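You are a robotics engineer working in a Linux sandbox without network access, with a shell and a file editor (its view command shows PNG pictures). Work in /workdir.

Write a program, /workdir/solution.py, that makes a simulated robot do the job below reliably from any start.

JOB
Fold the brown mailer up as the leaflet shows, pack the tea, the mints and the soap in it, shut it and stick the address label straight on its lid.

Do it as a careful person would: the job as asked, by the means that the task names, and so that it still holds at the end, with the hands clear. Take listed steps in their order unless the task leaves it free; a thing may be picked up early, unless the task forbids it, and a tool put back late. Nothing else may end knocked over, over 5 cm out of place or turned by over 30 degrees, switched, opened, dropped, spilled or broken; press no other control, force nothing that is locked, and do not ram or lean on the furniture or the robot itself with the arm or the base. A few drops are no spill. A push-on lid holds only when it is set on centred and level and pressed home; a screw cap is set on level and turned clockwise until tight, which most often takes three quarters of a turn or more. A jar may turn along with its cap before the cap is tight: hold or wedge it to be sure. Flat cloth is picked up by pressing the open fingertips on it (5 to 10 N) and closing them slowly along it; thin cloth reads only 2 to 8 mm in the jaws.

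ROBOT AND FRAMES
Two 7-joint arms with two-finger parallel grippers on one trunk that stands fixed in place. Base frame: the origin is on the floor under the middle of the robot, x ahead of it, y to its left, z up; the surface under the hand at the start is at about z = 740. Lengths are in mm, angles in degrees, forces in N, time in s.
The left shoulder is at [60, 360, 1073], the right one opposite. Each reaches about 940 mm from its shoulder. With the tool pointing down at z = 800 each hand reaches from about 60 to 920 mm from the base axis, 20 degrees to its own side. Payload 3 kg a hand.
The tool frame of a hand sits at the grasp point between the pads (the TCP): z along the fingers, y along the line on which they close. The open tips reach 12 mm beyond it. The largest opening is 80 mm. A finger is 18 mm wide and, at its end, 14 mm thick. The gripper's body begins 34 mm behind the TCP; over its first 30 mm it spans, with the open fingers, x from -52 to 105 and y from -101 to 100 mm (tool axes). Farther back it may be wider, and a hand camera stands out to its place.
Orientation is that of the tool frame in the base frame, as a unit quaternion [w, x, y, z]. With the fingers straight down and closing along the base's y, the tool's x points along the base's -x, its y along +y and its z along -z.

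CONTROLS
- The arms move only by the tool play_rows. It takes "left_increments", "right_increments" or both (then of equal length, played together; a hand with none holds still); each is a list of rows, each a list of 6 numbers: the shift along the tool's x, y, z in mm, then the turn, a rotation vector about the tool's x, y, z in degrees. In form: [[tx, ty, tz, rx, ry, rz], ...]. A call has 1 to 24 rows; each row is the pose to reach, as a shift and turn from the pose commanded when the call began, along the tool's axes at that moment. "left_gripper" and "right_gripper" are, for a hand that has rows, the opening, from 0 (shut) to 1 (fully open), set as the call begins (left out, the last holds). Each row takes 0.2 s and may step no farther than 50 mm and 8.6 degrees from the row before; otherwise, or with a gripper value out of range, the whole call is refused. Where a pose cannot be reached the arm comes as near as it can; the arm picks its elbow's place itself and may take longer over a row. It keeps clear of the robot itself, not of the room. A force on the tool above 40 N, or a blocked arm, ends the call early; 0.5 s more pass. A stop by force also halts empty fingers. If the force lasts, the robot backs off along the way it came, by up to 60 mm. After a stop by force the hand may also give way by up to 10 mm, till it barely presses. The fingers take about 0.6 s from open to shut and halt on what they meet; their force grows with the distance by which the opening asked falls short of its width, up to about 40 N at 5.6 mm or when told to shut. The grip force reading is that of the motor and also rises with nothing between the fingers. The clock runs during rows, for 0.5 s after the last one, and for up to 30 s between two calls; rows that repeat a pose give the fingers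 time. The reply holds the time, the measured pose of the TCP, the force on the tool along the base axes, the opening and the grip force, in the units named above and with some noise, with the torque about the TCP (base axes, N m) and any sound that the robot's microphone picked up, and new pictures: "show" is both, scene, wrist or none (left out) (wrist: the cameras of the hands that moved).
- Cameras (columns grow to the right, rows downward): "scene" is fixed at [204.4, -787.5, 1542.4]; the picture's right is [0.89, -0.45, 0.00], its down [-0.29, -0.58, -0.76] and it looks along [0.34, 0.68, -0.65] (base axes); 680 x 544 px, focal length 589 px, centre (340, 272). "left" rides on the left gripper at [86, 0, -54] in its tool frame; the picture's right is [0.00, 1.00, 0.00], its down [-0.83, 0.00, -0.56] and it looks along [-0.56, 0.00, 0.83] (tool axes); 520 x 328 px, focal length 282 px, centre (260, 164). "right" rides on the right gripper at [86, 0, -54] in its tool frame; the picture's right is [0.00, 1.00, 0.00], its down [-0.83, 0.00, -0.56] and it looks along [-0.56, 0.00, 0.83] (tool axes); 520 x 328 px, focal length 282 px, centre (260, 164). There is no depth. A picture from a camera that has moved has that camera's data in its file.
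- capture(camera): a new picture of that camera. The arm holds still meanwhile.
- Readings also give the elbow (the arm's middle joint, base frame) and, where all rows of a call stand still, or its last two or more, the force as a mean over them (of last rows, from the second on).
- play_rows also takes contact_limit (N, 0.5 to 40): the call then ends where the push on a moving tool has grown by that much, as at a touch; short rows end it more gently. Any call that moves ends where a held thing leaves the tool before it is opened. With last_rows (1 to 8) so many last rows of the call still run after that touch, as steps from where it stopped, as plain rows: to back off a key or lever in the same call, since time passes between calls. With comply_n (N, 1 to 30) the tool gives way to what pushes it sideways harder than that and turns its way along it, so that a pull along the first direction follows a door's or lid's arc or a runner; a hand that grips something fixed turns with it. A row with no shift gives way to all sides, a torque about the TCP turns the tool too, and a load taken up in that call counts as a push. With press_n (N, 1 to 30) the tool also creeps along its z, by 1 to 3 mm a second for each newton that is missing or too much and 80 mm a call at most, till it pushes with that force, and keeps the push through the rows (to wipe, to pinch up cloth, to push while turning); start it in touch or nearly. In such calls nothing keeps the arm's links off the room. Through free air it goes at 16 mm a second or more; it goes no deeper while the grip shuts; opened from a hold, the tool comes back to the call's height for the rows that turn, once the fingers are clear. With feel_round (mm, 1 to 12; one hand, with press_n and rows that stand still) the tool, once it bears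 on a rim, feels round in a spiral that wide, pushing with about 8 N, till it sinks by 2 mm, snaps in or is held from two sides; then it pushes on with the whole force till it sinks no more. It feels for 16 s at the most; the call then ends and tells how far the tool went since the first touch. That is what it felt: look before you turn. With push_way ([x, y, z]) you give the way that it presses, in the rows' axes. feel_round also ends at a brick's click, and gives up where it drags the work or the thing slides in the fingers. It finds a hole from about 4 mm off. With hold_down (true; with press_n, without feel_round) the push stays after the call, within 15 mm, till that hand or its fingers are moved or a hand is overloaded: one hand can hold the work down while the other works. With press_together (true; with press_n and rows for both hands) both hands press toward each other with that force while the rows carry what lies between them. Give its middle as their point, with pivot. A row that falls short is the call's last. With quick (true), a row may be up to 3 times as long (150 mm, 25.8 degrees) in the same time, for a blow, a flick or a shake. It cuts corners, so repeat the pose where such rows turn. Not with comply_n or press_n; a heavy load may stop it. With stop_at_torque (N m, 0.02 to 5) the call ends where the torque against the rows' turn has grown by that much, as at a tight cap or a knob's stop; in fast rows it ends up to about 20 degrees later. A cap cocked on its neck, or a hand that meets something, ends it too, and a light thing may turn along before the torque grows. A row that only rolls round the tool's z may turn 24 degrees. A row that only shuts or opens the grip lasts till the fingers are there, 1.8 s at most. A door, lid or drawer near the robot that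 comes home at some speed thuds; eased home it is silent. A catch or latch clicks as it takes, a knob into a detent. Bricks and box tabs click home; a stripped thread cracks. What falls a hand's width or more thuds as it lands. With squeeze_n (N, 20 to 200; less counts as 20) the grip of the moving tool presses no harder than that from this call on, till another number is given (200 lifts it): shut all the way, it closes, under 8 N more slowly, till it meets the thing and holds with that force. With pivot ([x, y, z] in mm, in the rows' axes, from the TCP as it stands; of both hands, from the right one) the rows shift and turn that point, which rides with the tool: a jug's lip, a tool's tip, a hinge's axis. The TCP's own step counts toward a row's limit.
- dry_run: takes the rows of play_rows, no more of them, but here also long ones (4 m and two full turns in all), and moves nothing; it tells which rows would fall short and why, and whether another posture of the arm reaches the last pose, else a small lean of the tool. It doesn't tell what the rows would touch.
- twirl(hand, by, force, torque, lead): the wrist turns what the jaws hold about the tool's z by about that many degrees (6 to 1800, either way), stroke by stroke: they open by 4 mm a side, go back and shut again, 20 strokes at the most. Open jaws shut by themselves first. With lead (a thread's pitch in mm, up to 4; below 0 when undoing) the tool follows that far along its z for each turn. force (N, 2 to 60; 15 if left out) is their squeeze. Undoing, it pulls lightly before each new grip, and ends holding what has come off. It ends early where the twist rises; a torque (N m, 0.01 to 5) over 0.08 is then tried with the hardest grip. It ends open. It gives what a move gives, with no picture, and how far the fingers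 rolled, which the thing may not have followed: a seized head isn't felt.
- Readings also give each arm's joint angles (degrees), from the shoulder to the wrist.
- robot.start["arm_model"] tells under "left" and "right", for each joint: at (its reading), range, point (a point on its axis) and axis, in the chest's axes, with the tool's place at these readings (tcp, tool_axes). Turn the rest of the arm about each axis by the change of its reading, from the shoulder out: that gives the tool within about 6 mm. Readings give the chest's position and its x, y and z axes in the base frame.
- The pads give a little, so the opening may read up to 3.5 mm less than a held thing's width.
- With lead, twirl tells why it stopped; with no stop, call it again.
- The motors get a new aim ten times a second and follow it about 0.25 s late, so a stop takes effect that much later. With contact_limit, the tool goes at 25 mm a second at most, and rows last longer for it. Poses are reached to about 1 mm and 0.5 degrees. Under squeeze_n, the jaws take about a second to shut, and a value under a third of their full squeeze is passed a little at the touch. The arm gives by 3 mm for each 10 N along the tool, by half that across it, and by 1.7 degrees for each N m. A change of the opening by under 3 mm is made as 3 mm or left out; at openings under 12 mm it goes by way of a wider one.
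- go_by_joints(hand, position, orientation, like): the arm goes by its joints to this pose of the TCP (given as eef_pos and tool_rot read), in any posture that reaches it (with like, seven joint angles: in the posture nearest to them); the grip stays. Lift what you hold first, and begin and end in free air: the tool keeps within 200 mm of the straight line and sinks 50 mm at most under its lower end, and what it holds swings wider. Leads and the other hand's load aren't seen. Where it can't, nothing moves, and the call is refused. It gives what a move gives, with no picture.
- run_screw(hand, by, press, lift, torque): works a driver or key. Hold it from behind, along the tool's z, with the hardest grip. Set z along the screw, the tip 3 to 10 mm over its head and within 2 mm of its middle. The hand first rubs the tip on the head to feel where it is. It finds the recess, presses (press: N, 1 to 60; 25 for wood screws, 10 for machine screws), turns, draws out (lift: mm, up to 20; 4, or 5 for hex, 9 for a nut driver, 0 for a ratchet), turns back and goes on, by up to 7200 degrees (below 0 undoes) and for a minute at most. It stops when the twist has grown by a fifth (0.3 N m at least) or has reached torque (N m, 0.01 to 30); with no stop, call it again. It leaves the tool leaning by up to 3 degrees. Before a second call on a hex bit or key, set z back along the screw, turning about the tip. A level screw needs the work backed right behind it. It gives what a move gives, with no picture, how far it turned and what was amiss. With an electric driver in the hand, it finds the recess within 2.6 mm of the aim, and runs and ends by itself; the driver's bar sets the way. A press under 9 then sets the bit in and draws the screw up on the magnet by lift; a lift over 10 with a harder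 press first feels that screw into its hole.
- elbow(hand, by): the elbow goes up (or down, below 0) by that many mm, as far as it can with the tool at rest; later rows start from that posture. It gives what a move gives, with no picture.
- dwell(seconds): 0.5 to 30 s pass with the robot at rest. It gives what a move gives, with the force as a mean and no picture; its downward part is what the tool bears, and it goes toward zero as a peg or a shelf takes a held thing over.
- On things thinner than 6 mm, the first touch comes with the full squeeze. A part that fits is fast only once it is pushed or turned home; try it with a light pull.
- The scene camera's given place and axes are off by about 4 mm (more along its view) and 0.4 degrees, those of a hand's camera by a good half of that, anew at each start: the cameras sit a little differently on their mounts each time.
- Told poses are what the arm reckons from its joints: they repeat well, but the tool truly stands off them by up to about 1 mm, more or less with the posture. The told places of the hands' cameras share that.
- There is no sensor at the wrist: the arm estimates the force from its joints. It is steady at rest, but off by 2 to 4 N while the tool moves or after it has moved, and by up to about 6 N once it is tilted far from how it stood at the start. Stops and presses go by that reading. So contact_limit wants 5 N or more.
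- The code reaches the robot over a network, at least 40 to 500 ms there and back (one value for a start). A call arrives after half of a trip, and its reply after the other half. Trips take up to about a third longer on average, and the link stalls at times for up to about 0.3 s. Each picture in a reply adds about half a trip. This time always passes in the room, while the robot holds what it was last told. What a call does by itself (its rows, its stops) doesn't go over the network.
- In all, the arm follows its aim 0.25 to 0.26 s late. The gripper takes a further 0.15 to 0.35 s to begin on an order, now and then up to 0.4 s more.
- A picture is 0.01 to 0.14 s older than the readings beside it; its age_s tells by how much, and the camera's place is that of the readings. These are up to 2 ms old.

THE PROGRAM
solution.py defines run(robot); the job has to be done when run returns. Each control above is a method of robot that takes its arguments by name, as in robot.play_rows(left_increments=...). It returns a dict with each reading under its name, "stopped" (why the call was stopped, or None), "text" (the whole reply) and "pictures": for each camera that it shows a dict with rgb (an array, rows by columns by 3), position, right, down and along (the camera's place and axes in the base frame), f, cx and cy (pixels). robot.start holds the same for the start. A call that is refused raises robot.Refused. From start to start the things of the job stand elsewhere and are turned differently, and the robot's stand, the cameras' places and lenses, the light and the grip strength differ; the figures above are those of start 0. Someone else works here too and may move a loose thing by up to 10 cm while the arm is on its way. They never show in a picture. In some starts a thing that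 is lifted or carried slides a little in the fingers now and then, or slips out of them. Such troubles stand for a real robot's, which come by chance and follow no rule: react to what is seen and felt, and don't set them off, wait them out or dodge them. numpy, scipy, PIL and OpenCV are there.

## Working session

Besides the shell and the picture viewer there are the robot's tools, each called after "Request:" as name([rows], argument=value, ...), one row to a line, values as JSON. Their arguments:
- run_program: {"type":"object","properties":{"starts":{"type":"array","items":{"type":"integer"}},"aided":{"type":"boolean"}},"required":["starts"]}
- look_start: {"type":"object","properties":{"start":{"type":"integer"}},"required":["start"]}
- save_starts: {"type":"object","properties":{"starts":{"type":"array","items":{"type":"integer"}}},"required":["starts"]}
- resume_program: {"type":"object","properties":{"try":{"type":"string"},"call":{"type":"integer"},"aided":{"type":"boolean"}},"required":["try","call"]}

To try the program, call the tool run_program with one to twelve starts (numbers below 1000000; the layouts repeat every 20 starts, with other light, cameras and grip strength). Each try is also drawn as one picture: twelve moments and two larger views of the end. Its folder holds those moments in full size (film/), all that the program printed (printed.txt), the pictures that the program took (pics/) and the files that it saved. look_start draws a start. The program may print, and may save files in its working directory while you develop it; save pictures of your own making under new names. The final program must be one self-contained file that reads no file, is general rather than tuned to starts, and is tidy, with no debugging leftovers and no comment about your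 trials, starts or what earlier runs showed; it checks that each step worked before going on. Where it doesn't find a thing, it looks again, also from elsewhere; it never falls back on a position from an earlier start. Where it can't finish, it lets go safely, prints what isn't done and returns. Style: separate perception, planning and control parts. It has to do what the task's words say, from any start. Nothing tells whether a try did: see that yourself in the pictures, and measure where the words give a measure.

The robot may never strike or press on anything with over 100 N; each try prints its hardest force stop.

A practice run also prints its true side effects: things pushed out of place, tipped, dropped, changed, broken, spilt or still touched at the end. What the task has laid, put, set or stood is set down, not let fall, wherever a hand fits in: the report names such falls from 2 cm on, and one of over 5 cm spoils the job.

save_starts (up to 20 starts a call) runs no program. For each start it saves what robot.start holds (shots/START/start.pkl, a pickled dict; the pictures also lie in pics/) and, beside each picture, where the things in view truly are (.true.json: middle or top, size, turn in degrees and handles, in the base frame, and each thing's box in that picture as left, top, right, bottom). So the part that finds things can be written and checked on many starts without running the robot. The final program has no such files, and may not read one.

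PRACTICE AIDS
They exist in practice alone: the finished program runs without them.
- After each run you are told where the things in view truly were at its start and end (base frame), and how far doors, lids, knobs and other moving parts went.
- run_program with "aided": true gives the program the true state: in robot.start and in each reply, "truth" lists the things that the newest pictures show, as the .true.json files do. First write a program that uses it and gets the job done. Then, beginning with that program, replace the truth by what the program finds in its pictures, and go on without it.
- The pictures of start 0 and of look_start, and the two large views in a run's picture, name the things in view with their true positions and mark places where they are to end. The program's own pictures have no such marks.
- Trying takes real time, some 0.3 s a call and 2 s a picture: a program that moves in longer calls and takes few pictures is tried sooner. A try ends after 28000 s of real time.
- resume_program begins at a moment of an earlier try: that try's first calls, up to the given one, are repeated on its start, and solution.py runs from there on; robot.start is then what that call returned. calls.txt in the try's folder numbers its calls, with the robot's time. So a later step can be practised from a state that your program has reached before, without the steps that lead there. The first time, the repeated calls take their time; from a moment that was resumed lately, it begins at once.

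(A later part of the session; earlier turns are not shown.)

```bash
cd /workdir && cat src/70_control.py src/75_bench.py
```

```text
# ======================================================================================
# Control
# ======================================================================================

class Setback(Exception):
    """A step did not go as planned."""


class Arms:
    """The two arms. aims holds the poses that they were last told."""

    def __init__(self, robot):
        self.robot, self.reply = robot, robot.start
        self.aims = {hand: self.pose(hand) for hand in HANDS}
        self.clicks, self.last_moved = 0, HANDS[0]

    def pose(self, hand):
        w, x, y, z = self.reply[hand + '_tool_rot']
        return pose(self.reply[hand + '_eef_pos'], Rotation.from_quat((x, y, z, w)).as_matrix())

    def joints(self, hand):
        return vec(*self.reply[hand + '_joint angles'])

    def opening(self, hand):
        return self.reply[hand + '_grip_width']

    def give(self, hand):
        """How far the hand is pushed off its aim."""
        return self.pose(hand)[:3, 3] - self.aims[hand][:3, 3]

    def play(self, hand, rows, opening, options):
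        """One call of rows; tells why it ended early, if it did."""
        shifts = np.linalg.inv(self.aims[hand]) @ np.array(rows)
        arguments = {hand + '_increments': [[*map(float, shift[:3, 3]), *map(float, turn_of(shift[:3, :3]))] for shift in shifts]}
        if opening is not None:
            arguments[hand + '_gripper'] = min(float(opening) / 80, 1)
        if 'press_n' in options:
            arguments['push_way'] = [float(-value) for value in self.aims[hand][2, :3]]
        try:
            self.reply, self.last_moved = self.robot.play_rows(**arguments, **options), hand
        except self.robot.Refused as refusal:
            return str(refusal)
        lines = self.reply['text'].splitlines()
        self.clicks += sum(line.count('click') for line in lines if line.startswith('heard'))
        trouble = self.reply['stopped'] or next((line for line in lines if 'out of reach' in line), None)
        self.aims[hand] = self.pose(hand) if trouble else rows[-1]
        if self.reply['stopped'] and OTHER[hand] in self.reply['stopped']:
            self.aims[OTHER[hand]] = self.pose(OTHER[hand])
        return trouble

    def follow(self, hand, poses, opening=None, step=45, turn=8, carrying=False, **options):
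        """Takes the hand through the poses, in rows of at most this step and turn."""
        rows = spaced(self.aims[hand], poses, step, turn)
        for _ in range(len(rows) // 24 + 4):
            batch = rows[:24]
            trouble = self.play(hand, batch, opening, options)
            if trouble and (carrying or 'held thing' not in trouble):
                raise Setback(trouble)
            if trouble:
                reached = np.argmin([np.linalg.norm((row - self.aims[hand]) * (150, 150, 150, 1)) for row in batch])
                rows = spaced(self.aims[hand], rows[reached:], step, turn)
            else:
                rows = rows[24:]
            if not rows:
                return
        raise Setback('the hand keeps stopping')

    def withdraw(self, hand, letting_go):
        """Backs out along the fingers and rises."""
        if self.pose(hand)[2, 3] < TABLE + 230:
            if letting_go:
                self.follow(hand, [self.aims[hand]] * 3, self.opening(hand) + 12, squeeze_n=200)
            out = backed(self.aims[hand], 60)
            for goal in (out, raised(out, max(TABLE + 230 - out[2, 3], 0))):
                with contextlib.suppress(Setback):
                    self.follow(hand, [goal], step=20)

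    def swing_to(self, hand, goal, splits=3):
        """Goes by the joints to a posture."""
        for joints in strokes_between(self.joints(hand), goal):
            target = tool_pose(hand, joints)
            x, y, z, w = map(float, Rotation.from_matrix(target[:3, :3]).as_quat())
            try:
                self.reply = self.robot.go_by_joints(hand=hand, position=target[:3, 3].tolist(), orientation=[w, x, y, z],
                                                     like=joints.tolist())
            except self.robot.Refused as refusal:
                if not splits:
                    raise Setback(str(refusal)) from None
                self.swing_to(hand, (self.joints(hand) + joints) / 2, splits - 1)
                self.swing_to(hand, joints, splits - 1)
            self.aims[hand] = self.pose(hand)
            if self.reply['stopped']:
                raise Setback(self.reply['stopped'])
# What a hand carries, how far that reaches from it, and the way along which it was taken up.
Load = namedtuple('Load', 'what hand reach way')


class Hand:
    """A hand at a planned leg. It is given poses as the leg was, and takes them where the thing now is."""

    def __init__(self, bench, post, frame=None):
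        self.bench, self.arms, self.post, self.name, self.frame = bench, bench.arms, post, post.hand, frame

    @property
    def before(self):
        return (self.bench.mailer.frame if self.frame is None else self.frame) @ self.post.before

    @property
    def aim(self):
        return np.linalg.inv(self.before) @ self.arms.aims[self.name] @ np.linalg.inv(self.post.after)

    @property
    def give(self):
        return self.arms.give(self.name) @ self.before[:3, :3]

    @property
    def opening(self):
        return self.arms.opening(self.name)

    @contextlib.contextmanager
    def noting_failure(self):
        try:
            yield
        except Setback:
            self.bench.room.shunned.append((self.name, self.post.joints))
            raise

    def arrive(self):
        with self.noting_failure():
            self.bench.travel(self.name, self.post.joints)

    def follow(self, poses, opening=None, **options):
        with self.noting_failure():
            self.arms.follow(self.name, list(self.before @ np.array(poses) @ self.post.after), opening, **options)

    def feel(self, poses, step, force):
        """Follows the poses, but only till the hand meets this force."""
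        with contextlib.suppress(Setback):
            self.arms.follow(self.name, list(self.before @ np.array(poses) @ self.post.after), step=step, contact_limit=force)

    def grip(self, opening, **options):
        self.follow([self.aim] * 4, opening, **options)

    def touch(self, contact, opening=80, looking=True):
        """Comes down on a spot of the mailer, after a last look at whether it is still there."""
        self.arrive()
        self.follow([raised(contact, 25)], opening, step=30)
        if looking:
            self.bench.confirm(OTHER[self.name])
        self.follow([raised(contact, 6)], step=10)
        self.follow([raised(contact, -1)], step=1.5)

    def pinch(self, grasp, opening, **options):
        """Goes over an edge of the mailer along the fingers, after a last look at whether it is still there, and grips it."""
        self.arrive()
        self.follow([backed(grasp, 45)], opening, step=30)
        self.bench.confirm(OTHER[self.name])
        self.follow([grasp], step=5, contact_limit=12)
        self.grip(0, **options)

    def press(self, force, poses=None, hold=True):
        """Presses down with this force, on the spot or along the poses; with hold, till the hand is moved."""
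        self.follow(poses or [self.aim] * 6, step=6, turn=2, press_n=force, hold_down=hold)

    def rise(self, height):
        with contextlib.suppress(Setback):
            self.follow([raised(self.aim, height)])


class Bench:
    """What is known of the table, and the means to look at it, get about over it and arrange it."""

    # Where the right hand looks round from; the left one mirrors it.
    LOOKOUTS = [pose((480, -200, 1030), facing(-110)), pose((340, -280, 1150), facing(170)), pose((640, -230, 1100), facing(-10))]

    def __init__(self, robot):
        self.arms, self.eyes = Arms(robot), Eyes(robot)
        self.room = Room(CELLS[..., 0] >= 0, CELLS[..., 0] < 0)
        self.mailer, self.unsure, self.shapes = MAILER, [], []
        self.load = None
        self.label_taken = self.label_laid = self.label_stuck = False

    def free_hands(self):
        return [hand for hand in HANDS if not (self.load and self.load.hand.name == hand)]

    # ---- Getting about.

    def travel(self, hand, joints):
        if abs(self.arms.joints(hand) - joints).max() < 8 and np.allclose(self.arms.pose(hand), tool_pose(hand, joints), atol=10):
            return
        hanging = 0 if hand in self.free_hands() else self.load.reach
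        points = np.zeros((0, 3)) if self.mailer.place is None else moved(self.mailer.frame, self.mailer.outline_points(30))
        for stops in ([joints], [PARKED, joints]):
            ways = [way_between(hand, start, goal, self.arms.joints(OTHER[hand]), self.room, points, hanging)
                    for start, goal in itertools.pairwise([self.arms.joints(hand), *stops])]
            if all(ways):
                for posture in itertools.chain(*ways):
                    self.arms.swing_to(hand, posture)
                return
        raise Setback(f'no clear way for the {hand} arm')

    def park(self, hand=None):
        """Takes one arm, or both, to where it is out of the way and its camera sees the table."""
        if hand is None:
            first = self.arms.last_moved
            with contextlib.suppress(Setback):
                self.park(first)
            self.park(OTHER[first])
            self.park(first)
        else:
            self.travel(hand, PARKED)

    def stand_back(self):
        hands = self.arms.last_moved, OTHER[self.arms.last_moved]
        self.check_load()
        for hand in hands:
            with contextlib.suppress(Setback):
                self.arms.withdraw(hand, hand in self.free_hands())
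        with contextlib.suppress(Setback):
            self.park()

    # ---- Looking.

    def views(self, *hands):
        return [self.eyes.view(hand).confine(self.room) for hand in hands or HANDS]

    def views_all_round(self):
        views = []
        self.park()
        for hand in HANDS:
            for lookout in self.LOOKOUTS:
                postures = postures_at(lookout[None], 10)[1]
                self.travel(hand, postures[abs(postures - PARKED)[:, :6].max(1).argmin()])
                views += self.views(hand)
            self.park(hand)
            views += self.views(hand)
        return views

    def survey(self):
        """Reads the room, finds the things and corrects the cameras' mounts by the flat mailer's edges."""
        views = self.views_all_round()
        self.room = read_room(views)
        views = [view.confine(self.room) for view in views]
        fit = search(MAILER, views, 'card', self.room)
        fit = fit and fit_edges(fit.thing, views, 'card', calibrate=True)
        if not trusted(fit):
            raise Setback('the mailer is not to be seen')
        self.mailer = fit.thing
        self.room.items = {name: refound(new_item(name), views, name, self.room) for name in ITEM_SIZES}
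        self.room.feeder = refound(new_feeder(), views, 'white', self.room)
        if not all([self.room.feeder, *self.room.items.values()]):
            self.room.items, self.mailer = {}, MAILER
            raise Setback('not all of the things are to be seen')

    def expect(self, *hinges, shapes=()):
        """Names the hinges that the next look has to measure, and other shapes that the mailer may have by then."""
        self.unsure += [hinge for hinge in hinges if hinge not in self.unsure]
        self.shapes += shapes

    def settle(self, mailer):
        self.mailer, self.unsure, self.shapes = mailer, [], []

    def look(self):
        self.park()
        for look in (self.views, self.views_all_round):
            views = look()
            mailer = read_mailer([self.mailer, *self.shapes], views, self.room, self.unsure)
            if mailer:
                break
        else:
            raise Setback('the mailer is not to be made out')
        square = [flap for flap in FLAPS if mailer.stands(flap)] + ['lid', 'tuck'] * mailer.shut
        self.settle(mailer.like(angles=dict.fromkeys(square, 90)))
        self.follow_things(views)
        return views

    def follow_things(self, views):
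        room = self.room
        for name, item in list(room.items.items()):
            if self.load and self.load.what == name:
                continue
            room.items[name] = refound(item, views, name, room) or item
            if self.mailer.boxed and lies_inside(name, self.mailer, views):
                del room.items[name]
        if not self.label_taken:
            room.feeder = refound(room.feeder, views, 'white', room) or room.feeder

    def confirm(self, hand):
        """Makes sure that the mailer is still where it was seen: with this hand's camera, if need be with both."""
        views = []
        for camera in (hand, OTHER[hand]):
            views += self.views(camera)
            fit = fit_edges(self.mailer, views, 'card')
            if trusted(fit) and distance_between(fit.thing.place, self.mailer.place) < 8:
                return
        if trusted(fit) or (fit.edges > 30 and fit.share < 0.6):
            raise Setback('the mailer has moved')

    # ---- Arranging.

    def prepare(self, *stages, needed=1, merit=GOOD):
        """Makes so many of the stages (acts, shape) possible as are needed, if need be by sliding the mailer to a
        place that also suits the later ones. Gives what the first act works on, and its hands.
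        """
        goal, slides = None, 0
        for _ in range(14):
            plan, *later = [best_plan(*stage, self.mailer.frame, self.room) for stage in stages[:needed]]
            good = all(each and each.merit > merit for each in (plan, *later))
            if goal is None and not good:
                goal = Floor(self.mailer, self.room).best_for(stages, needed, self.room)
            slide = None
            if goal is not None and slides < (2 if good else 8) and distance_between(goal, self.mailer.place) > (20 if plan else 4):
                slide = plan_slide(self.mailer, goal, self.room, self.free_hands())
            if not (slide or plan):
                break
            if not self.load and self.make_room(slide or plan):
                continue
            if not slide:
                return plan.act.subject, *[Hand(self, post) for post in plan.posts]
            self.slide(slide)
            slides += 1
        raise Setback('no place found at which the arms can do the next step')

    def slide(self, plan):
        (path, opening), hand = plan.act.subject, Hand(self, plan.posts[0], self.mailer.frame)
        if opening is None:
            hand.touch(path[0])
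            hand.press(10 if self.mailer.shut else 22, path, hold=False)
        else:
            hand.pinch(path[0], opening, squeeze_n=20)
            hand.follow(path, step=12, turn=3, carrying=True)
            hand.grip(opening, squeeze_n=200)
        self.mailer = self.mailer.like(place_of(self.mailer.frame @ path[-1] @ np.linalg.inv(path[0])))
        hand.follow([backed(path[-1], 110)], step=25)
        self.look()

    def make_room(self, plan):
        """Moves an item that is in the way of the plan, if there is one."""
        points, radii = points_passed(plan, self.mailer.frame)
        name = next((name for name, gap in self.room.items_near(points, radii).items() if gap < 12), None)
        if name:
            self.set_aside(name, points[points[:, 2] < TABLE + 60])
        return name

    def set_aside(self, wanted, taken=np.zeros((0, 3))):
        """Moves an item to a free place clear of the points taken; if no hand gets at it, a neighbour first."""
        room = self.room
        gaps = {name: math.dist(item.place[:2], room.items[wanted].place[:2]) for name, item in room.items.items()}
        for turns, name in itertools.product((ACROSS, BY_ENDS), sorted(gaps, key=gaps.get)):
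            hands = [hand for hand in HANDS if gaps[name] < 110 and plan_grasp(name, (hand,), turns, self.mailer, room)]
            frames = dict(enumerate(map(frame_of, free_places(name, taken, self.mailer, room))))
            plans = best_plans(grasp_acts(name, hands, turns), None, frames, room)
            if plans:
                break
        else:
            raise Setback(f'the {wanted} cannot be moved to a free place')
        spot = min(plans, key=lambda key: (plans[key].merit < GOOD, key))
        hand = Hand(self, plans[spot].posts[0], frames[spot])
        self.pick(name, hand.name, turns)
        self.load = self.load._replace(hand=hand)
        room.items[name] = new_item(name).like(place_of(hand.frame))
        self.put_back()
        self.look()

    # ---- Carrying.

    def pick(self, name, hand_name, turns=ACROSS):
        """Takes an item off the table."""
        grasp = item_grasp(name)
        for _ in range(4):
            item = self.room.items[name]
            plan = plan_grasp(name, (hand_name,), turns, self.mailer, self.room)
            if not plan:
                raise Setback(f'the {name} is out of reach')
            hand, (width, opening) = Hand(self, plan.posts[0], item.frame), item_span(name, plan.act.subject)
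            self.park(OTHER[hand.name])
            hand.arrive()
            hand.follow([raised(grasp, 40)], opening, step=25)
            seen = refound(item, self.views(hand.name), name, self.room)
            if seen and distance_between(seen.place, item.place) < 8:
                break
            hand.rise(ITEM_HOVER)
            self.room.items[name] = (refound(item, self.views(), name, self.room)
                                     or refound(item, self.views_all_round(), name, self.room) or item)
        else:
            raise Setback(f'the {name} is not to be found')
        hand.frame = seen.frame
        hand.follow([raised(grasp, 25), grasp], step=5, contact_limit=8)
        hand.grip(0, squeeze_n=20)
        if abs(hand.opening - width) > 5:
            raise Setback(f'the {name} is not in the jaws')
        self.load = Load(name, hand, 45, [grasp, raised(grasp, 10), raised(grasp, ITEM_HOVER)])
        hand.follow(self.load.way[2:], step=25, carrying=True)

    def check_load(self):
        """Tells whether a load is held, and forgets one that has slipped out."""
        if self.load and self.load.what in ITEM_SIZES and self.load.hand.opening < ITEM_SIZES[self.load.what][1] - 8:
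            self.load = None
        return bool(self.load)

    def put(self, hand, way):
        """Sets the load down at the end of the way, or where it touches just before, and goes back along the way."""
        hand.follow(way[:-1], step=25, carrying=True)
        if not self.check_load():
            raise Setback('it has slipped out of the jaws')
        hand.feel(way[-1:], 2, 6)
        self.load = None
        hand.grip(hand.opening + 9, squeeze_n=200)
        hand.follow(way[-2::-1], step=20)

    def put_back(self):
        self.load.hand.arrive()
        self.put(self.load.hand, self.load.way[::-1])
```

```bash
cd /workdir && . tmp/q.sh; cat tmp/q.sh; ls runs/075_start27 runs/075_start27/pics; tail -30 runs/075_start27/printed.txt | cut -c1-220; cat dev/tail.py
```

```text
q () 
{ 
    awk -v a=$2 -v b=$3 '$1>=a && $1<=b' runs/$1/moves.txt | sed -E 's/play //; s/rows=/n/; s/, /,/g; s/ g=[-0-9.]*//' | cut -c1-230;
    echo
}
runs/075_start27:
calls.txt
caps.pkl
film
film.png
log.txt
moves.txt
pics
printed.txt
solution.py
states.pkl

runs/075_start27/pics:
275_right.json
275_right.png
280_right.json
280_right.png
289_left.json
289_left.png
290_right.json
290_right.png
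293_left.json
293_left.png
306_left.json
306_left.png
307_right.json
307_right.png
Traceback (most recent call last):
  File "solution.py", line 2279, in run
    try: (G.get('experiment') or do_job)(b)
         ~~~~~~~~~~~~~~~~~~~~~~~~~~~~~~~^^^
  File "solution.py", line 2300, in experiment
    try: lock_second_side(b)
         ~~~~~~~~~~~~~~~~^^^
  File "solution.py", line 2257, in g
    x=f(*a,**k)
  File "solution.py", line 1992, in lock_second_side
    lock_side(bench, side, holder, worker)
    ~~~~~~~~~^^^^^^^^^^^^^^^^^^^^^^^^^^^^^
  File "solution.py", line 2296, in lock_side
    worker.follow([r],step=3,turn=2)
    ~~~~~~~~~~~~~^^^^^^^^^^^^^^^^^^^
  File "solution.py", line 1565, in follow
    self.arms.follow(self.name, list(self.before @ np.array(poses) @ self.post.after), opening, **options)
    ~~~~~~~~~~~~~~~~^^^^^^^^^^^^^^^^^^^^^^^^^^^^^^^^^^^^^^^^^^^^^^^^^^^^^^^^^^^^^^^^^^^^^^^^^^^^^^^^^^^^^^
  File "solution.py", line 1487, in follow
    raise Setback(trouble)
<run_path>.Setback: stopped in row 3 (left hand): the force on the tool passed its limit at 42 N (the readings are from after the stop); the commanded pose is now the measured one

# ---- development wrapper (not part of the final program)
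import sys,pickle,base64,zlib,time,traceback,builtins
STATE=None; STOP=None; TRIES=3
_log=open('log.txt','w')
def log(*a): _log.write(' '.join(str(x) for x in a)+'\n'); _log.flush()
def print(*a): log('PRINT',*a); builtins.print(*a)
np.set_printoptions(precision=1,suppress=True,linewidth=200)
TN={'front':'front wall','back':'back wall','lid':'lid','tuck':'tuck flap'}
for _s,_n in((1,'right'),(-1,'left')):
    TN.update({('ear',_s,-1):_n+' front ear',('ear',_s,1):_n+' back ear',('wall',_s):_n+' outer wall',('rim',_s):_n+' wall top',('lining',_s):_n+' inner wall',('wing',_s):_n+' lid wing'})
class Logged:
    def __init__(s,robot,n=0):
        s.r=robot; s.start=robot.start; s.Refused=robot.Refused; s.n=n; s.T={}; s.take(s.start); s.t=0
    def take(s,r):
        t=r.get('truth') or []
        t=t['things'] if isinstance(t,dict) else t
        for x in t: s.T[x['name'].replace('brown mailer ','')]=dict(x,n=getattr(s,'n',0))
    def changes(s):
        out=[]; old=s.__dict__.setdefault('old',{})
        for k,t in s.T.items():
            if 'now' in t and abs(t['now']-old.get(k,0))>0.25: old[k]=t['now']; out.append('%s=%s'%(''.join(w[0] for w in k.split()),t['now']))
            elif 'now' not in t and 'centre' in t and k not in TN.values() and k!='inside':
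                v=[*t['centre'],t.get('yaw',0)]
                if max(abs(a-b) for a,b in zip(v,old.get(k,[0]*4)))>1.5: old[k]=v; out.append('%s@%s'%(k.split()[-1],','.join('%d'%x for x in v)))
        return ' '.join(out)
    def __getattr__(s,name):
        def call(**kw):
            try: r=getattr(s.r,name)(**kw)
            except s.Refused as e: s.n+=1; log('   #%d REFUSED'%s.n,name,str(e)[:200]); raise
            s.n+=1; s.take(r); s.t=r.get('time',s.t)
            ex=[l for l in r.get('text','').split('\n') if l and not l.startswith(('time','left_','right_','chest','left joints','right joints','stops so far'))]
            if ex and name!='capture': log('   #%d'%s.n,name,' / '.join(ex)[:150])
            if name=='go_by_joints' and abs(vec(*kw['like'])-r[kw['hand']+'_joint angles']).max()>25: log('   #%d off like'%s.n,vec(*kw['like']).round(),vec(*r[kw['hand']+'_joint angles']).round())
            if name=='capture':
                c=kw['camera']; p=dict(r['pictures'][c]); p.pop('rgb')
                with open('caps.pkl','ab') as o: pickle.dump((s.n,c,p,r.get('truth')),o)
            else:
                h=kw.get('hand') or ('left' if 'left_increments' in kw else 'right')
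                with open('moves.txt','a') as o: o.write(f"{s.n} {name[:4]} {h[0]} rows={len(kw.get(h+'_increments',[]))} p={r[h+'_eef_pos']} F={r[h+'_wrist_force']} w={r[h+'_grip_width']} g={r[h+'_grip_force']} oF={r[OTHER[h]+'_wrist_force']} q={[round(x) for x in r[h+'_joint angles']]} | {s.changes()}\n")
            return r
        return call
def thing_data(t): return t and (t.place,t.angles,t.lies_on)
def thing_from(base,d): return d and base.like(*d) if d and d[0] is not None else base
def save_state(b,n):
    r=b.room; rep={k:v for k,v in b.arms.reply.items() if k not in('pictures','truth')}
    d=dict(n=n,mailer=thing_data(b.mailer),table=np.packbits(r.inland_map>0),leaflet=np.packbits(r.leaflet_map<0),items={k:thing_data(v) for k,v in r.items.items()},feeder=thing_data(r.feeder),mounts=b.eyes.mounts,reply=rep,aims=b.arms.aims,unsure=b.unsure,
           extra={k:v for k,v in vars(b).items() if isinstance(v,(bool,int,float,str,set))})
    with open('states.pkl','ab') as o: pickle.dump(d,o)
def load_state(d,robot):
    if robot is not None: robot.start=d['reply']
    b=Bench(robot or type('R',(),{'start':d['reply']})); un=lambda k:np.unpackbits(d[k])[:CELLS[...,0].size].reshape(CELLS.shape[:2])>0
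    b.room=Room(un('table'),un('leaflet')); b.room.items={k:thing_from(new_item(k),v) for k,v in d['items'].items()}; b.room.feeder=d['feeder'] and thing_from(new_feeder(),d['feeder'])
    b.mailer=thing_from(MAILER,d['mailer']); b.eyes.mounts.update(d['mounts']); b.arms.aims=d['aims']; b.unsure=d['unsure']; vars(b).update(d['extra']); return b
def compare(r,m,tag,keys=None):
    T={k:t for k,t in r.T.items() if t['n']>=r.n-1}; t=T.get('brown mailer'); err=''
    if t: err='err %s yaw %.1f'%(moved(m.frames()['base'],(0,0,MID))-t['centre'],wrapped(m.place[2]-t['yaw']))
    ab=lambda k:''.join(w[0] for w in TN[k].split())
    A=' '.join('%s=%.0f/%s'%(ab(k),m.angle(k),T[TN[k]].get('now') if TN[k] in T else '?') for k in TN if k in(keys or ()) or (TN[k] in T and abs(T[TN[k]].get('now',0)-m.angle(k))>4))
    log('  #%d %s'%(r.n,tag),m.place,m.lies_on,err,A)
def run(robot):
    d=STATE and pickle.loads(zlib.decompress(base64.b64decode(STATE))); r=Logged(robot,d['n'] if d else 0)
    b=load_state(d,r) if d else Bench(r); G=globals(); t0=time.time()
    def wrap(owner,name,after=None,before=None):
        f=owner[name] if isinstance(owner,dict) else getattr(owner,name)
        def g(*a,**k):
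            if before: before(*a,**k)
            x=f(*a,**k)
            if after: after(x,*a,**k)
            return x
        g.__name__=name
        owner.__setitem__(name,g) if isinstance(owner,dict) else setattr(owner,name,g)
    class Stop(BaseException): pass
    for name in('fold_ear','raise_walls','lock_second_side','fold_wing','set_upright','pack_item','shut_lid','take_label','lay_label','press_label'):
        def enter(b,name=name):
            save_state(b,r.n); log('== %s #%d t=%.0f real=%.0f'%(name,r.n,r.t,time.time()-t0))
            if name==STOP: raise Stop
        wrap(G,name,before=enter)
    def fl(x,t,v,c,room):
        if len(v)==1 and c in ITEM_SIZES or c=='white' and x is None: log('   refound #%d'%r.n,c,x and x.place,r.T.get(c,{}).get('centre'),r.T.get(c,{}).get('yaw'))
    wrap(G,'refound',fl)
    wrap(Bench,'survey',lambda x,b:compare(r,b.mailer,'survey'))
    wrap(G,'read_mailer',lambda m,shapes,views,room,hinges:compare(r,m,'look',hinges) if m else log('  #%d look FAILED'%r.n))
    wrap(G,'fit_edges',lambda x,m,v,c,h=(),**k:sys._getframe(2).f_code.co_name.startswith('read_walls') and compare(r,x.thing,'square %.2f %.1f %.1f'%(x.share,x.doubt,x.thing.angle('back')),('back','front',*h)))
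    wrap(Bench,'prepare',lambda x,b,*a,**k:log('  plan',x[0] if not isinstance(x[0],Plan) else x[0].act.subject,''.join(h.name[0] for h in x[1:]),b.mailer.place,'merit %.0f'%merits.get(id(x[1].post),0)))
    merits={}
    wrap(G,'best_plan',lambda p,*a:p and merits.update({id(p.posts[0]):p.merit}))
    wrap(Bench,'slide',before=lambda b,p:log('  slide #%d'%r.n,p.posts[0].hand,'merit %.0f'%p.merit,b.mailer.place,'->',place_of(b.mailer.frame@p.act.subject[0][-1]@np.linalg.inv(p.act.subject[0][0]))))
    wrap(Bench,'pick',lambda x,b,n,*hs:log('  picked #%d'%r.n,n,b.load.hand.name,place_of(b.load.hand.frame),r.T.get(n,{}).get('centre'),r.T.get(n,{}).get('yaw'),b.load.hand.opening))
    try: (G.get('experiment') or do_job)(b)
    except Stop: pass
    except Exception: print(traceback.format_exc())
    log('END #%d t=%.0f real=%.0f'%(r.n,r.t,time.time()-t0))
    if r.T:
        for h in HANDS: r.capture(camera=h)
        for k in('brown mailer','inside','lid','tuck flap','address label',*ITEM_SIZES):
            t=r.T.get(k)
            if t and t['n']>=r.n-1: log('   ',k,*[t[x] for x in('centre','yaw','tilt','now','foot_top_z') if x in t])
```

```bash
cd /workdir && . tmp/q.sh; q 075_start27 294 330; for r in runs/074_start*; do echo $r; grep -n "passed its limit" $r/log.txt | cut -c1-140; done
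```

```text
runs/074_start23
86:   #565 play_rows stopped in row 3 (left hand): the force on the tool passed its limit at 40 N (the readings are from after the stop); th
87:PRINT stick the label on: stopped in row 3 (left hand): the force on the tool passed its limit at 40 N (the readings are from after the s
runs/074_start25
79:   #540 play_rows stopped in row 9 (left hand): the force on the tool passed its limit at 40 N (the readings are from after the stop); th
80:PRINT stick the label on: stopped in row 9 (left hand): the force on the tool passed its limit at 40 N (the readings are from after the s
runs/074_start27
34:   #258 play_rows stopped in row 23 (left hand): the force on the tool passed its limit at 47 N (the readings are from after the stop); t
35:PRINT lock the second side wall: stopped in row 23 (left hand): the force on the tool passed its limit at 47 N (the readings are from aft
runs/074_start28
runs/074_start31
34:   #248 play_rows stopped in row 3 (right hand): the force on the tool passed its limit at 46 N (the readings are from after the stop); t
35:PRINT lock the second side wall: stopped in row 3 (right hand): the force on the tool passed its limit at 46 N (the readings are from aft
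80:   #480 play_rows stopped in row 1 (left hand): the force on the tool passed its limit at 40 N (the readings are from after the stop); th
81:PRINT take the label: stopped in row 1 (left hand): the force on the tool passed its limit at 40 N (the readings are from after the stop)
runs/074_start34
runs/074_start37
runs/074_start39
43:   #333 play_rows stopped in row 3 (left hand): the force on the tool passed its limit at 47 N (the readings are from after the stop); th
44:PRINT lock the second side wall: stopped in row 3 (left hand): the force on the tool passed its limit at 47 N (the readings are from afte
```

```bash
cd /workdir && cat src/20_things.py src/65_acts.py
```

```text
# ======================================================================================
# Models of the things
# ======================================================================================

# A flat slab; all but the first of a thing hang on a parent by a hinge (point, direction).
Part = namedtuple('Part', 'outline low high colour parent hinge', defaults=(None, None))

# The mailer's frame: origin under the middle of the base, x along it, y toward the lid.
CARD = 3.0
MID = CARD / 2
HALF_DEPTH = 61.5
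WALL_HEIGHT = 65.1
LID_LENGTH = 119.5
SIDE_HINGE = 103.2
EAR_HINGE, EAR_LENGTH = 99.9, 57.6
WING_HINGE, WING_LENGTH = 92.0, 56.0
LID_HINGE = HALF_DEPTH + WALL_HEIGHT
TUCK_HINGE = LID_HINGE + LID_LENGTH
EARS = [('ear', side, end) for end in SIDES for side in SIDES]
FLAPS = EARS + [('wing', side) for side in SIDES]

ITEM_SIZES = {'tea': (72, 46, 21), 'mints': (62, 42, 18), 'soap': (70, 48, 21)}
FEEDER_SIZE = (120, 118, 75)
LABEL_SIZE = (62, 85)
LABEL_AHEAD = 42.0
LEAFLET_HEIGHT, LEAFLET_SLOPE = 270, 0.34

CELL = 5.0
CELLS = np.stack(np.meshgrid(np.arange(0, 1250, CELL), np.arange(-900, 900, CELL), indexing='ij'), -1)


def rectangle(x0, x1, y0, y1):
    return np.array([(x0, y0), (x1, y0), (x1, y1), (x0, y1)], float)


def centred(size, y=0):
    return rectangle(-size[0] / 2, size[0] / 2, y - size[1] / 2, y + size[1] / 2)


def mailer_parts():
    def panel(outline, parent=None, hinge=None):
        return Part(np.array(outline, float), 0, CARD, 'card', parent, hinge)

    def both_halves(half):
        return half + [(-x, y) for x, y in reversed(half)]

    parts = {
        'base': panel(centred((2 * SIDE_HINGE, 2 * HALF_DEPTH))),
        'front': panel(both_halves([(5, -118), (10, -126.7), (100, -126.7), (100, -HALF_DEPTH)]),
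                       'base', ((0, -HALF_DEPTH), (-1, 0))),
        'back': panel(rectangle(-100, 100, HALF_DEPTH, LID_HINGE), 'base', ((0, HALF_DEPTH), (1, 0))),
        'lid': panel(rectangle(-WING_HINGE, WING_HINGE, LID_HINGE, TUCK_HINGE), 'back', ((0, LID_HINGE), (1, 0))),
        'tuck': panel(both_halves([(87.3, TUCK_HINGE), (87.3, 285), (82, 298), (68, 304)]),
                      'lid', ((0, TUCK_HINGE), (1, 0))),
    }
    ear = [(EAR_HINGE, 65), (154, 65), (157.5, 68.5), (157.5, 109), (133, 123), (EAR_HINGE, 125)]
    lining = [(238.3, 21), (241, 23), (241, 42), (238.3, 44), (238.3, 56.3), (175, 59)]
    wing = [(WING_HINGE, 129.5), (100, 129.5), (112, 135), (125, 146), (137, 161), (148, 179), (148, 220),
            (WING_HINGE, 239)]
    for side in SIDES:
        def flap(outline, parent, hinge_x):
            return panel(np.array(outline) * (side, 1), parent, ((side * hinge_x, 0), (0, -side)))

        parts['ear', side, -1] = flap(np.array(ear) * (1, -1), 'front', EAR_HINGE)
        parts['ear', side, 1] = flap(ear, 'back', EAR_HINGE)
        parts['wall', side] = flap(rectangle(SIDE_HINGE, 168.3, -63, 63), 'base', SIDE_HINGE)
        parts['rim', side] = flap(rectangle(168.3, 175, -59.3, 59.3), ('wall', side), 168.3)
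        parts['lining', side] = flap(lining + [(x, -y) for x, y in reversed(lining)], ('rim', side), 175)
        parts['wing', side] = flap(wing, 'lid', WING_HINGE)
    return parts


class Thing:
    """Slabs that stand at a place on the table, with the angles of the hinges between them."""

    def __init__(self, parts, place=None):
        self.parts, self.place = parts, place
        self.angles = {}
        self.lies_on = next(iter(parts))

    @property
    def frame(self):
        return frame_of(self.place)

    def like(self, place=None, angles=(), lies_on=None):
        other = copy.copy(self)
        other.place = self.place if place is None else np.array(place, float)
        other.angles = {**self.angles, **dict(angles)}
        other.lies_on = lies_on or self.lies_on
        return other

    def local_frames(self):
        frames = {}
        for name, part in self.parts.items():
            frames[name] = np.eye(4) if part.parent is None else frames[part.parent]
            if self.angles.get(name):
                point, direction = part.hinge
                frames[name] = frames[name] @ turned_about(vec(*point, MID), rot_vec(vec(*direction, 0) * self.angles[name]))
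        level = np.linalg.inv(frames[self.lies_on])
        return {name: level @ frame for name, frame in frames.items()}

    def frames(self):
        frame = self.frame
        return {name: frame @ local for name, local in self.local_frames().items()}

    def outline_points(self, spacing=20):
        """Points along the edges of all slabs, in the thing's own frame."""
        frames = self.local_frames()
        return np.vstack([moved(frames[name], lifted(along_outline(part.outline, spacing)[0], part.high))
                          for name, part in self.parts.items()])


class Mailer(Thing):
    def angle(self, hinge):
        return self.angles.get(hinge, 0)

    def stands(self, flap):
        return self.angle(flap) > 78

    def side_shape(self, side):
        """The angle of a side wall that is not locked, and of its lining from it."""
        angles = self.angle(('wall', side)), self.angle(('rim', side)) + self.angle(('lining', side))
        return tuple(min(angle, 90) * (angle > 8) for angle in angles)

    def locked(self, side):
        return all(self.angle(hinge) == angle for hinge, angle in side_locked(side).items())

    @property
    def wall_angles(self):
        return max(self.angle('back'), 0), max(self.angle('front'), 0)

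    @property
    def boxed(self):
        return self.lies_on == 'base' and all(map(self.locked, SIDES))

    @property
    def shut(self):
        return bool(self.angle('lid') > 86)


def side_locked(side):
    return {('wall', side): 90, ('rim', side): 80, ('lining', side): 99.5}


def side_sprung(side):
    """How a side wall comes back when it was rolled in but not locked."""
    return {('wall', side): 50, ('rim', side): 40, ('lining', side): 66}


def lifted(points, height):
    return np.c_[points, np.full(len(points), float(height))]


def along_outline(outline, spacing):
    """Points along a polygon, and its direction at each."""
    points, directions = [], []
    for a, b in zip(outline, np.roll(outline, -1, 0)):
        length = np.linalg.norm(b - a)
        count = max(1, round(length / spacing))
        points += [a + (b - a) * (i + 0.5) / count for i in range(count)]
        directions += [(b - a) / length] * count
    return np.array(points), np.array(directions)


def new_item(name):
    """Its slab is the coloured part, within the pale rim."""
    return Thing({name: Part(centred(vec(*ITEM_SIZES[name]) - 2), 0, ITEM_SIZES[name][2], name)})


def new_feeder():
    top = FEEDER_SIZE[2]
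    return Thing({'feeder': Part(centred(FEEDER_SIZE), 0, top, 'dark'),
                  'label': Part(centred(LABEL_SIZE, -LABEL_AHEAD), top, top, 'white')})


def new_label(height):
    return Thing({'label': Part(centred(LABEL_SIZE), height, height, 'white')})


class Room:
    """The table, and what stands on it beside the mailer. The two masks lie over CELLS."""

    def __init__(self, table, leaflet):
        def distances(mask):
            return cv2.distanceTransform(np.pad(mask, 1).astype(np.uint8), cv2.DIST_L2, 5)[1:-1, 1:-1] * CELL

        self.inland_map = distances(table) - distances(~table)
        self.leaflet_map = distances(~leaflet) - distances(leaflet)
        self.feeder, self.items = None, {}
        # Hands and postures from which a move has failed here.
        self.shunned = []

    @staticmethod
    def read(image, points):
        index = ((points[..., :2] - CELLS[0, 0]) / CELL + 0.5).astype(int).clip(0, np.array(image.shape) - 1)
        return image[index[..., 0], index[..., 1]]

    def inland(self, points):
        """How far the points are from the table's edge; below 0 beyond it."""
        return self.read(self.inland_map, points)

    def clearance(self, points, feeder=True):
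        """Distance of the points from the leaflet, the feeder and the robot's stand."""
        height = points[..., 2] - TABLE
        under_slope = points - height[..., None] * vec(LEAFLET_SLOPE, 0, 0)
        distances = [np.maximum(self.read(self.leaflet_map, under_slope), height - LEAFLET_HEIGHT),
                     np.maximum(np.hypot(points[..., 0] - 60, abs(points[..., 1]) - 360) - 85, height - 420),
                     np.maximum(points[..., 0] - 150, height - 10)]
        if feeder and self.feeder:
            distances.append(box_distance(points, self.feeder.place, FEEDER_SIZE))
            distances.append(box_distance(points, place_of(self.feeder.frame @ pose((0, -LABEL_AHEAD, 0))),
                                          (*LABEL_SIZE, FEEDER_SIZE[2])))
        return np.min(distances, 0)

    def items_near(self, points, radii=0):
        """For each item still on the table, its least distance from each set of points."""
        return {name: (box_distance(points, item.place, ITEM_SIZES[name]) - radii).min(-1)
                for name, item in self.items.items()}
ON_BACK_SPOTS = [(-90, HALF_DEPTH), (90, HALF_DEPTH), (0, 150)]
UPRIGHT_SPOTS = [(x, y) for x in (-100, 100) for y in (-90, 60)]
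C_SHAPE = MAILER.like(angles={**dict.fromkeys(EARS, 90), 'back': SQUARE, 'front': SQUARE}, lies_on='back')


def ear_acts(*ears):
    work = from_above(EAR_START, 170) + ear_lift(-3, 0) + EAR_RELEASE + EAR_OVER + [raised(EAR_OVER[-1], 100)]
    return [Act(ear, [Leg(from_above(BASE_HOLD, 170), *ear[1:]), Leg(work, *ear[1:])],
                [(ear[1] * 170, ear[2] * 92), (ear[1] * -52, 0)]) for ear in ears]


def side_leg(mailer, side):
    fold = side_fold(*mailer.side_shape(side))
    return Leg([raised(fold[0], 90)] + fold + [twisted(twist) for twist in TWISTS] + SIDE_LEAVE, side)


def side_sweep(side):
    return np.array([(side * (SIDE_HINGE + radius * c), HALF_DEPTH + radius * s, CARD)
                     for radius in (50, 95, 140) for c, s in map(cos_sin, range(-10, 91, 10))])


def swing_acts(mailer):
    """Each with the first side's fold; the hands can't get at the ear beside a side wall that stands up."""
    held, free = swing_held(mailer.wall_angles), swing_free(mailer.wall_angles)
    lowest = min(mailer.side_shape(side)[0] for side in SIDES)
    return [Act(side, [Leg(from_above(BACK_HOLD, 110), side, leave=BACK_LEAVE),
                       Leg([raised(held[0], 150)] + held + free, side, leave=swing_leave(free[-1]), shared=0.55),
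                       Leg(from_above(roof_hold(), 90), side, turns=EITHER), side_leg(mailer, side)],
                ON_BACK_SPOTS, sweep=side_sweep(side)) for side in SIDES if mailer.side_shape(side)[0] < lowest + 20]


def side_acts(mailer, *sides):
    return [Act(side, [Leg(from_above(RIDGE_HOLD, 90), side, turns=EITHER), side_leg(mailer, side)],
                ON_BACK_SPOTS, sweep=side_sweep(side)) for side in sides]


def wing_acts(*sides):
    work = from_above(WING_START, 170) + WING_LIFT + WING_RELEASE + WING_OVER + [raised(WING_OVER[-1], 130)]
    return [Act(side, [Leg(from_above(RIDGE_HOLD, 90), side, turns=EITHER, leave=RIDGE_TILT[-1:]), Leg(work, side)],
                ON_BACK_SPOTS + [(0, 195)]) for side in sides]


def elbow_room(outline):
    """Points on the table round what stands up; no hand gets at an item that lies nearer than these."""
    ring = 75 * np.array([cos_sin(angle) for angle in range(0, 360, 45)])
    return lifted((outline[outline[:, 2] > 30, None, :2] + ring).reshape(-1, 2), CARD)


def upright_acts():
    way = from_above(backed(WALL_PINCH, 45), 110) + [WALL_PINCH] + UPRIGHTING + [backed(UPRIGHTING[-1], 70)]
    base = MAILER.parts['base'].outline + (0, UPRIGHT_SHIFT)
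    return [Act(side, [Leg(way, side)], base, sweep=elbow_room(lifted(along_outline(base, 30)[0], WALL_HEIGHT))) for side in SIDES]


def slide_acts(mailer, route, hands):
    moves = np.linalg.inv(mailer.frame) @ np.array([frame_of(place) for place in route])
    outlines = moved(moves, mailer.outline_points(25))
    sweep = np.vstack([*outlines, elbow_room(outlines[-1])])
    return [Act((list(moves @ hold), opening), [Leg([backed(hold, 110), *moves @ hold, backed(moves[-1] @ hold, 110)], grip=hold)],
                hands=hands, sweep=sweep) for hold, opening in holds(mailer)]


def plan_slide(mailer, goal, room, hands):
    """A plan that slides the mailer as far toward the goal as one hold allows, or None."""
    route = Floor(mailer, room).route(goal)
    for count in sorted({math.ceil(share * len(route)) for share in (1, 0.8, 0.6, 0.45, 0.3, 0.2)} - {1}, reverse=True):
        plan = best_plan(slide_acts(mailer, route[:count], hands), mailer, mailer.frame, room)
        if plan:
            return plan
    return None


def grasp_acts(name, hands, turns=ACROSS):
    return [Act(turn, [Leg(from_above(item_grasp(name), ITEM_HOVER), origin=pose(axes=rot_z(turn)))], hands=hands) for turn in turns]


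def plan_grasp(name, hands, turns, mailer, room):
    """A plan by which a hand gets at the item past the mailer and the other items, or None."""
    frame, outline = room.items[name].frame, mailer.outline_points(10)
    standing = moved(mailer.frame, outline[outline[:, 2] > 10])

    def clear(turn):
        grasp, reach = frame @ pose(axes=rot_z(turn)) @ item_grasp(name), item_span(name, turn)[1] / 2 + FINGER_THICK
        tips = moved(grasp, list(itertools.product((-FINGER_HALF, 0, FINGER_HALF), (-reach, reach), [TIP])))
        return (all(gap > 6 for other, gap in room.items_near(tips).items() if other != name)
                and ball_gaps(hand_balls(grasp), standing, RADII[ON_HAND], 0).min(initial=99) > 4)
    return best_plan(grasp_acts(name, hands, filter(clear, turns)), None, frame, room)


def hands_in_reach(name, room):
    return [hand for hand in HANDS if best_plan(grasp_acts(name, (hand,)), None, room.items[name].frame, room)]


def release_acts(name, hands):
    return [Act(name, [Leg(item_way_in(name))], UPRIGHT_SPOTS, hands)]


def shut_acts():
    work = [raised(TUCK_BEND[0], 60)] + TUCK_BEND + [backed(TUCK_BEND[-1], 45), backed(TUCK_IN[0], 70)] + TUCK_IN + LID_DOWN
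    return [Act('lid', [Leg(BACKSTOP_WAY), Leg(work + [raised(LID_DOWN[-1], 70)], turns=EITHER)], UPRIGHT_SPOTS)]


def label_picks(room):
    """A plan for each hand and each way round in which it can take the label."""
    plans = []
    for swivel in (AS_IS, SWIVEL):
        if not any(plan.merit > GOOD for plan in plans):
            acts = [Act(lean, [Leg(label_pick(lean) + label_peel(lean), turns=(flip @ swivel,), at_feeder=True)], hands=(hand,))
                    for hand in HANDS for flip in EITHER for lean in PICK_LEANS]
            plans += filter(None, [best_plan([act], None, room.feeder.frame, room) for act in acts])
    enough = min(max([plan.merit for plan in plans], default=0) - 2, GOOD)
    return list({(plan.posts[0].hand, plan.posts[0].after[0, 0]): plan for plan in plans[::-1] if plan.merit > enough}.values())


def label_acts(picks):
    return [Act(pick, [Leg(LABEL_LAYING, way, way, (pick.posts[0].after,), LABEL_LEAVE, origin=LABEL_PLACE),
                       Leg(LABEL_PRESS_WAY, way, way, origin=LABEL_PLACE)],
                UPRIGHT_SPOTS, (pick.posts[0].hand,)) for pick in picks for way in SIDES]


def pressing_acts():
    return [Act('label', [Leg(LABEL_PRESS_WAY + [label_press(36), label_press(-36)], way, way, EITHER, origin=LABEL_PLACE)])
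            for way in SIDES]
```

```bash
cd /workdir && . tmp/q.sh; q 075_start27 255 330;  q 074_start31 243 249; q 074_start39 330 334; grep -n "RADII\|ON_HAND\|def hand_balls" -A3 src/40_arm.py | head -50
```

```text
255 go_b l n0 p=[555.4,212.0,918.5] F=[0.8,1.2,1.5] w=80.0 oF=[-3.0,-3.0,20.3] q=[-35,20,58,127,-44,58,-119] | 
256 go_b l n0 p=[540.7,152.9,937.9] F=[-0.3,-1.6,1.0] w=80.0 oF=[-4.5,-4.5,23.2] q=[-55,40,82,128,-49,57,-122] | mailer@519,-100,803,91
257 l n3 p=[542.3,153.1,848.3] F=[0.6,-0.3,2.6] w=53.0 oF=[-3.3,-4.3,20.3] q=[-44,45,67,128,-58,49,-118] | 
258 l n19 p=[399.2,49.6,850.4] F=[8.4,2.0,16.4] w=52.7 oF=[-11.4,-2.6,22.0] q=[-18,21,64,149,-111,47,-38] | mailer@517,-100,803,91 riw=4.5 row=85.4 rwt=5.9
259 l n4 p=[399.7,47.0,851.7] F=[11.0,3.3,23.2] w=52.7 oF=[-11.7,-3.3,22.4] q=[-14,21,63,150,-115,54,-31] | riw=5.2 rwt=7.5
260 l n3 p=[397.8,45.9,851.3] F=[8.7,2.2,32.9] w=53.2 oF=[-14.9,-3.4,23.4] q=[-12,23,62,151,-119,61,-27] | 
261 l n3 p=[397.4,44.3,852.0] F=[2.5,0.4,6.1] w=53.1 oF=[-2.6,-0.9,0.6] q=[-10,23,62,151,-121,64,-23] | mailer@528,-116,804,99 fw=90.8 riw=3.9 row=74.1 rwt=4.6

245 go_b r n0 p=[499.4,35.8,966.6] F=[2.7,1.2,-0.2] w=23.5 oF=[1.7,3.2,-0.6] q=[32,14,10,116,-4,50,-26] | 
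246 r n3 p=[500.0,36.2,902.7] F=[1.5,0.2,0.1] w=79.9 oF=[1.7,2.8,-0.6] q=[32,20,10,118,-5,42,-24] | 
248 r n3 p=[499.5,35.5,876.1] F=[2.7,-0.2,2.3] w=80.0 oF=[1.3,2.5,-0.6] q=[32,23,10,118,-6,39,-24] | bw=88.0
249 r n3 p=[499.6,35.5,876.2] F=[2.8,0.3,1.4] w=80.0 oF=[1.3,2.6,-0.6] q=[32,23,10,118,-6,39,-24] | 

330 go_b r n0 p=[524.2,-430.9,966.4] F=[1.3,-0.4,-0.4] w=44.1 oF=[3.9,3.2,21.1] q=[-40,-1,41,137,-40,56,-22] | 
331 go_b r n0 p=[461.3,-295.6,865.9] F=[-0.9,-1.5,0.4] w=44.1 oF=[4.1,3.5,20.8] q=[-57,17,70,144,-43,54,28] | 
332 go_b r n0 p=[423.4,-171.2,938.5] F=[0.2,-2.4,-1.0] w=44.1 oF=[4.0,2.3,23.0] q=[-79,39,104,150,-49,53,82] | 
333 r n3 p=[427.7,-167.8,867.5] F=[1.4,-0.6,0.6] w=44.1 oF=[-1.6,1.5,9.7] q=[-64,33,83,150,-56,40,85] | mailer@366,20,806,-108 liw=100.1 row=42.8
334 r n3 p=[427.5,-167.9,867.6] F=[1.5,-0.8,-0.2] w=56.0 oF=[-1.4,2.6,9.3] q=[-64,33,83,150,-56,40,85] | row=43.1 riw=2.1

25:RADII = BALLS[:, 4]
26:UPPER_ARM, ON_LINKS, ON_HAND = BALLS[:, 0] < 4, BALLS[:, 0] < 6, BALLS[:, 0] == 7
27-NEAR_SHOULDER, NEAR_WRIST = BALLS[:, 0] < 3, ~UPPER_ARM & (BALLS[:, 3] > -200)
28-
29-
--
60:def ball_gaps(balls_a, balls_b, radii_a=RADII, radii_b=RADII):
61-    squares = (balls_a ** 2).sum(-1)[..., None] + (balls_b ** 2).sum(-1)[..., None, :]
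62-    return np.sqrt(abs(squares - 2 * balls_a @ balls_b.swapaxes(-1, -2))) - radii_a[:, None] - radii_b
63-
```

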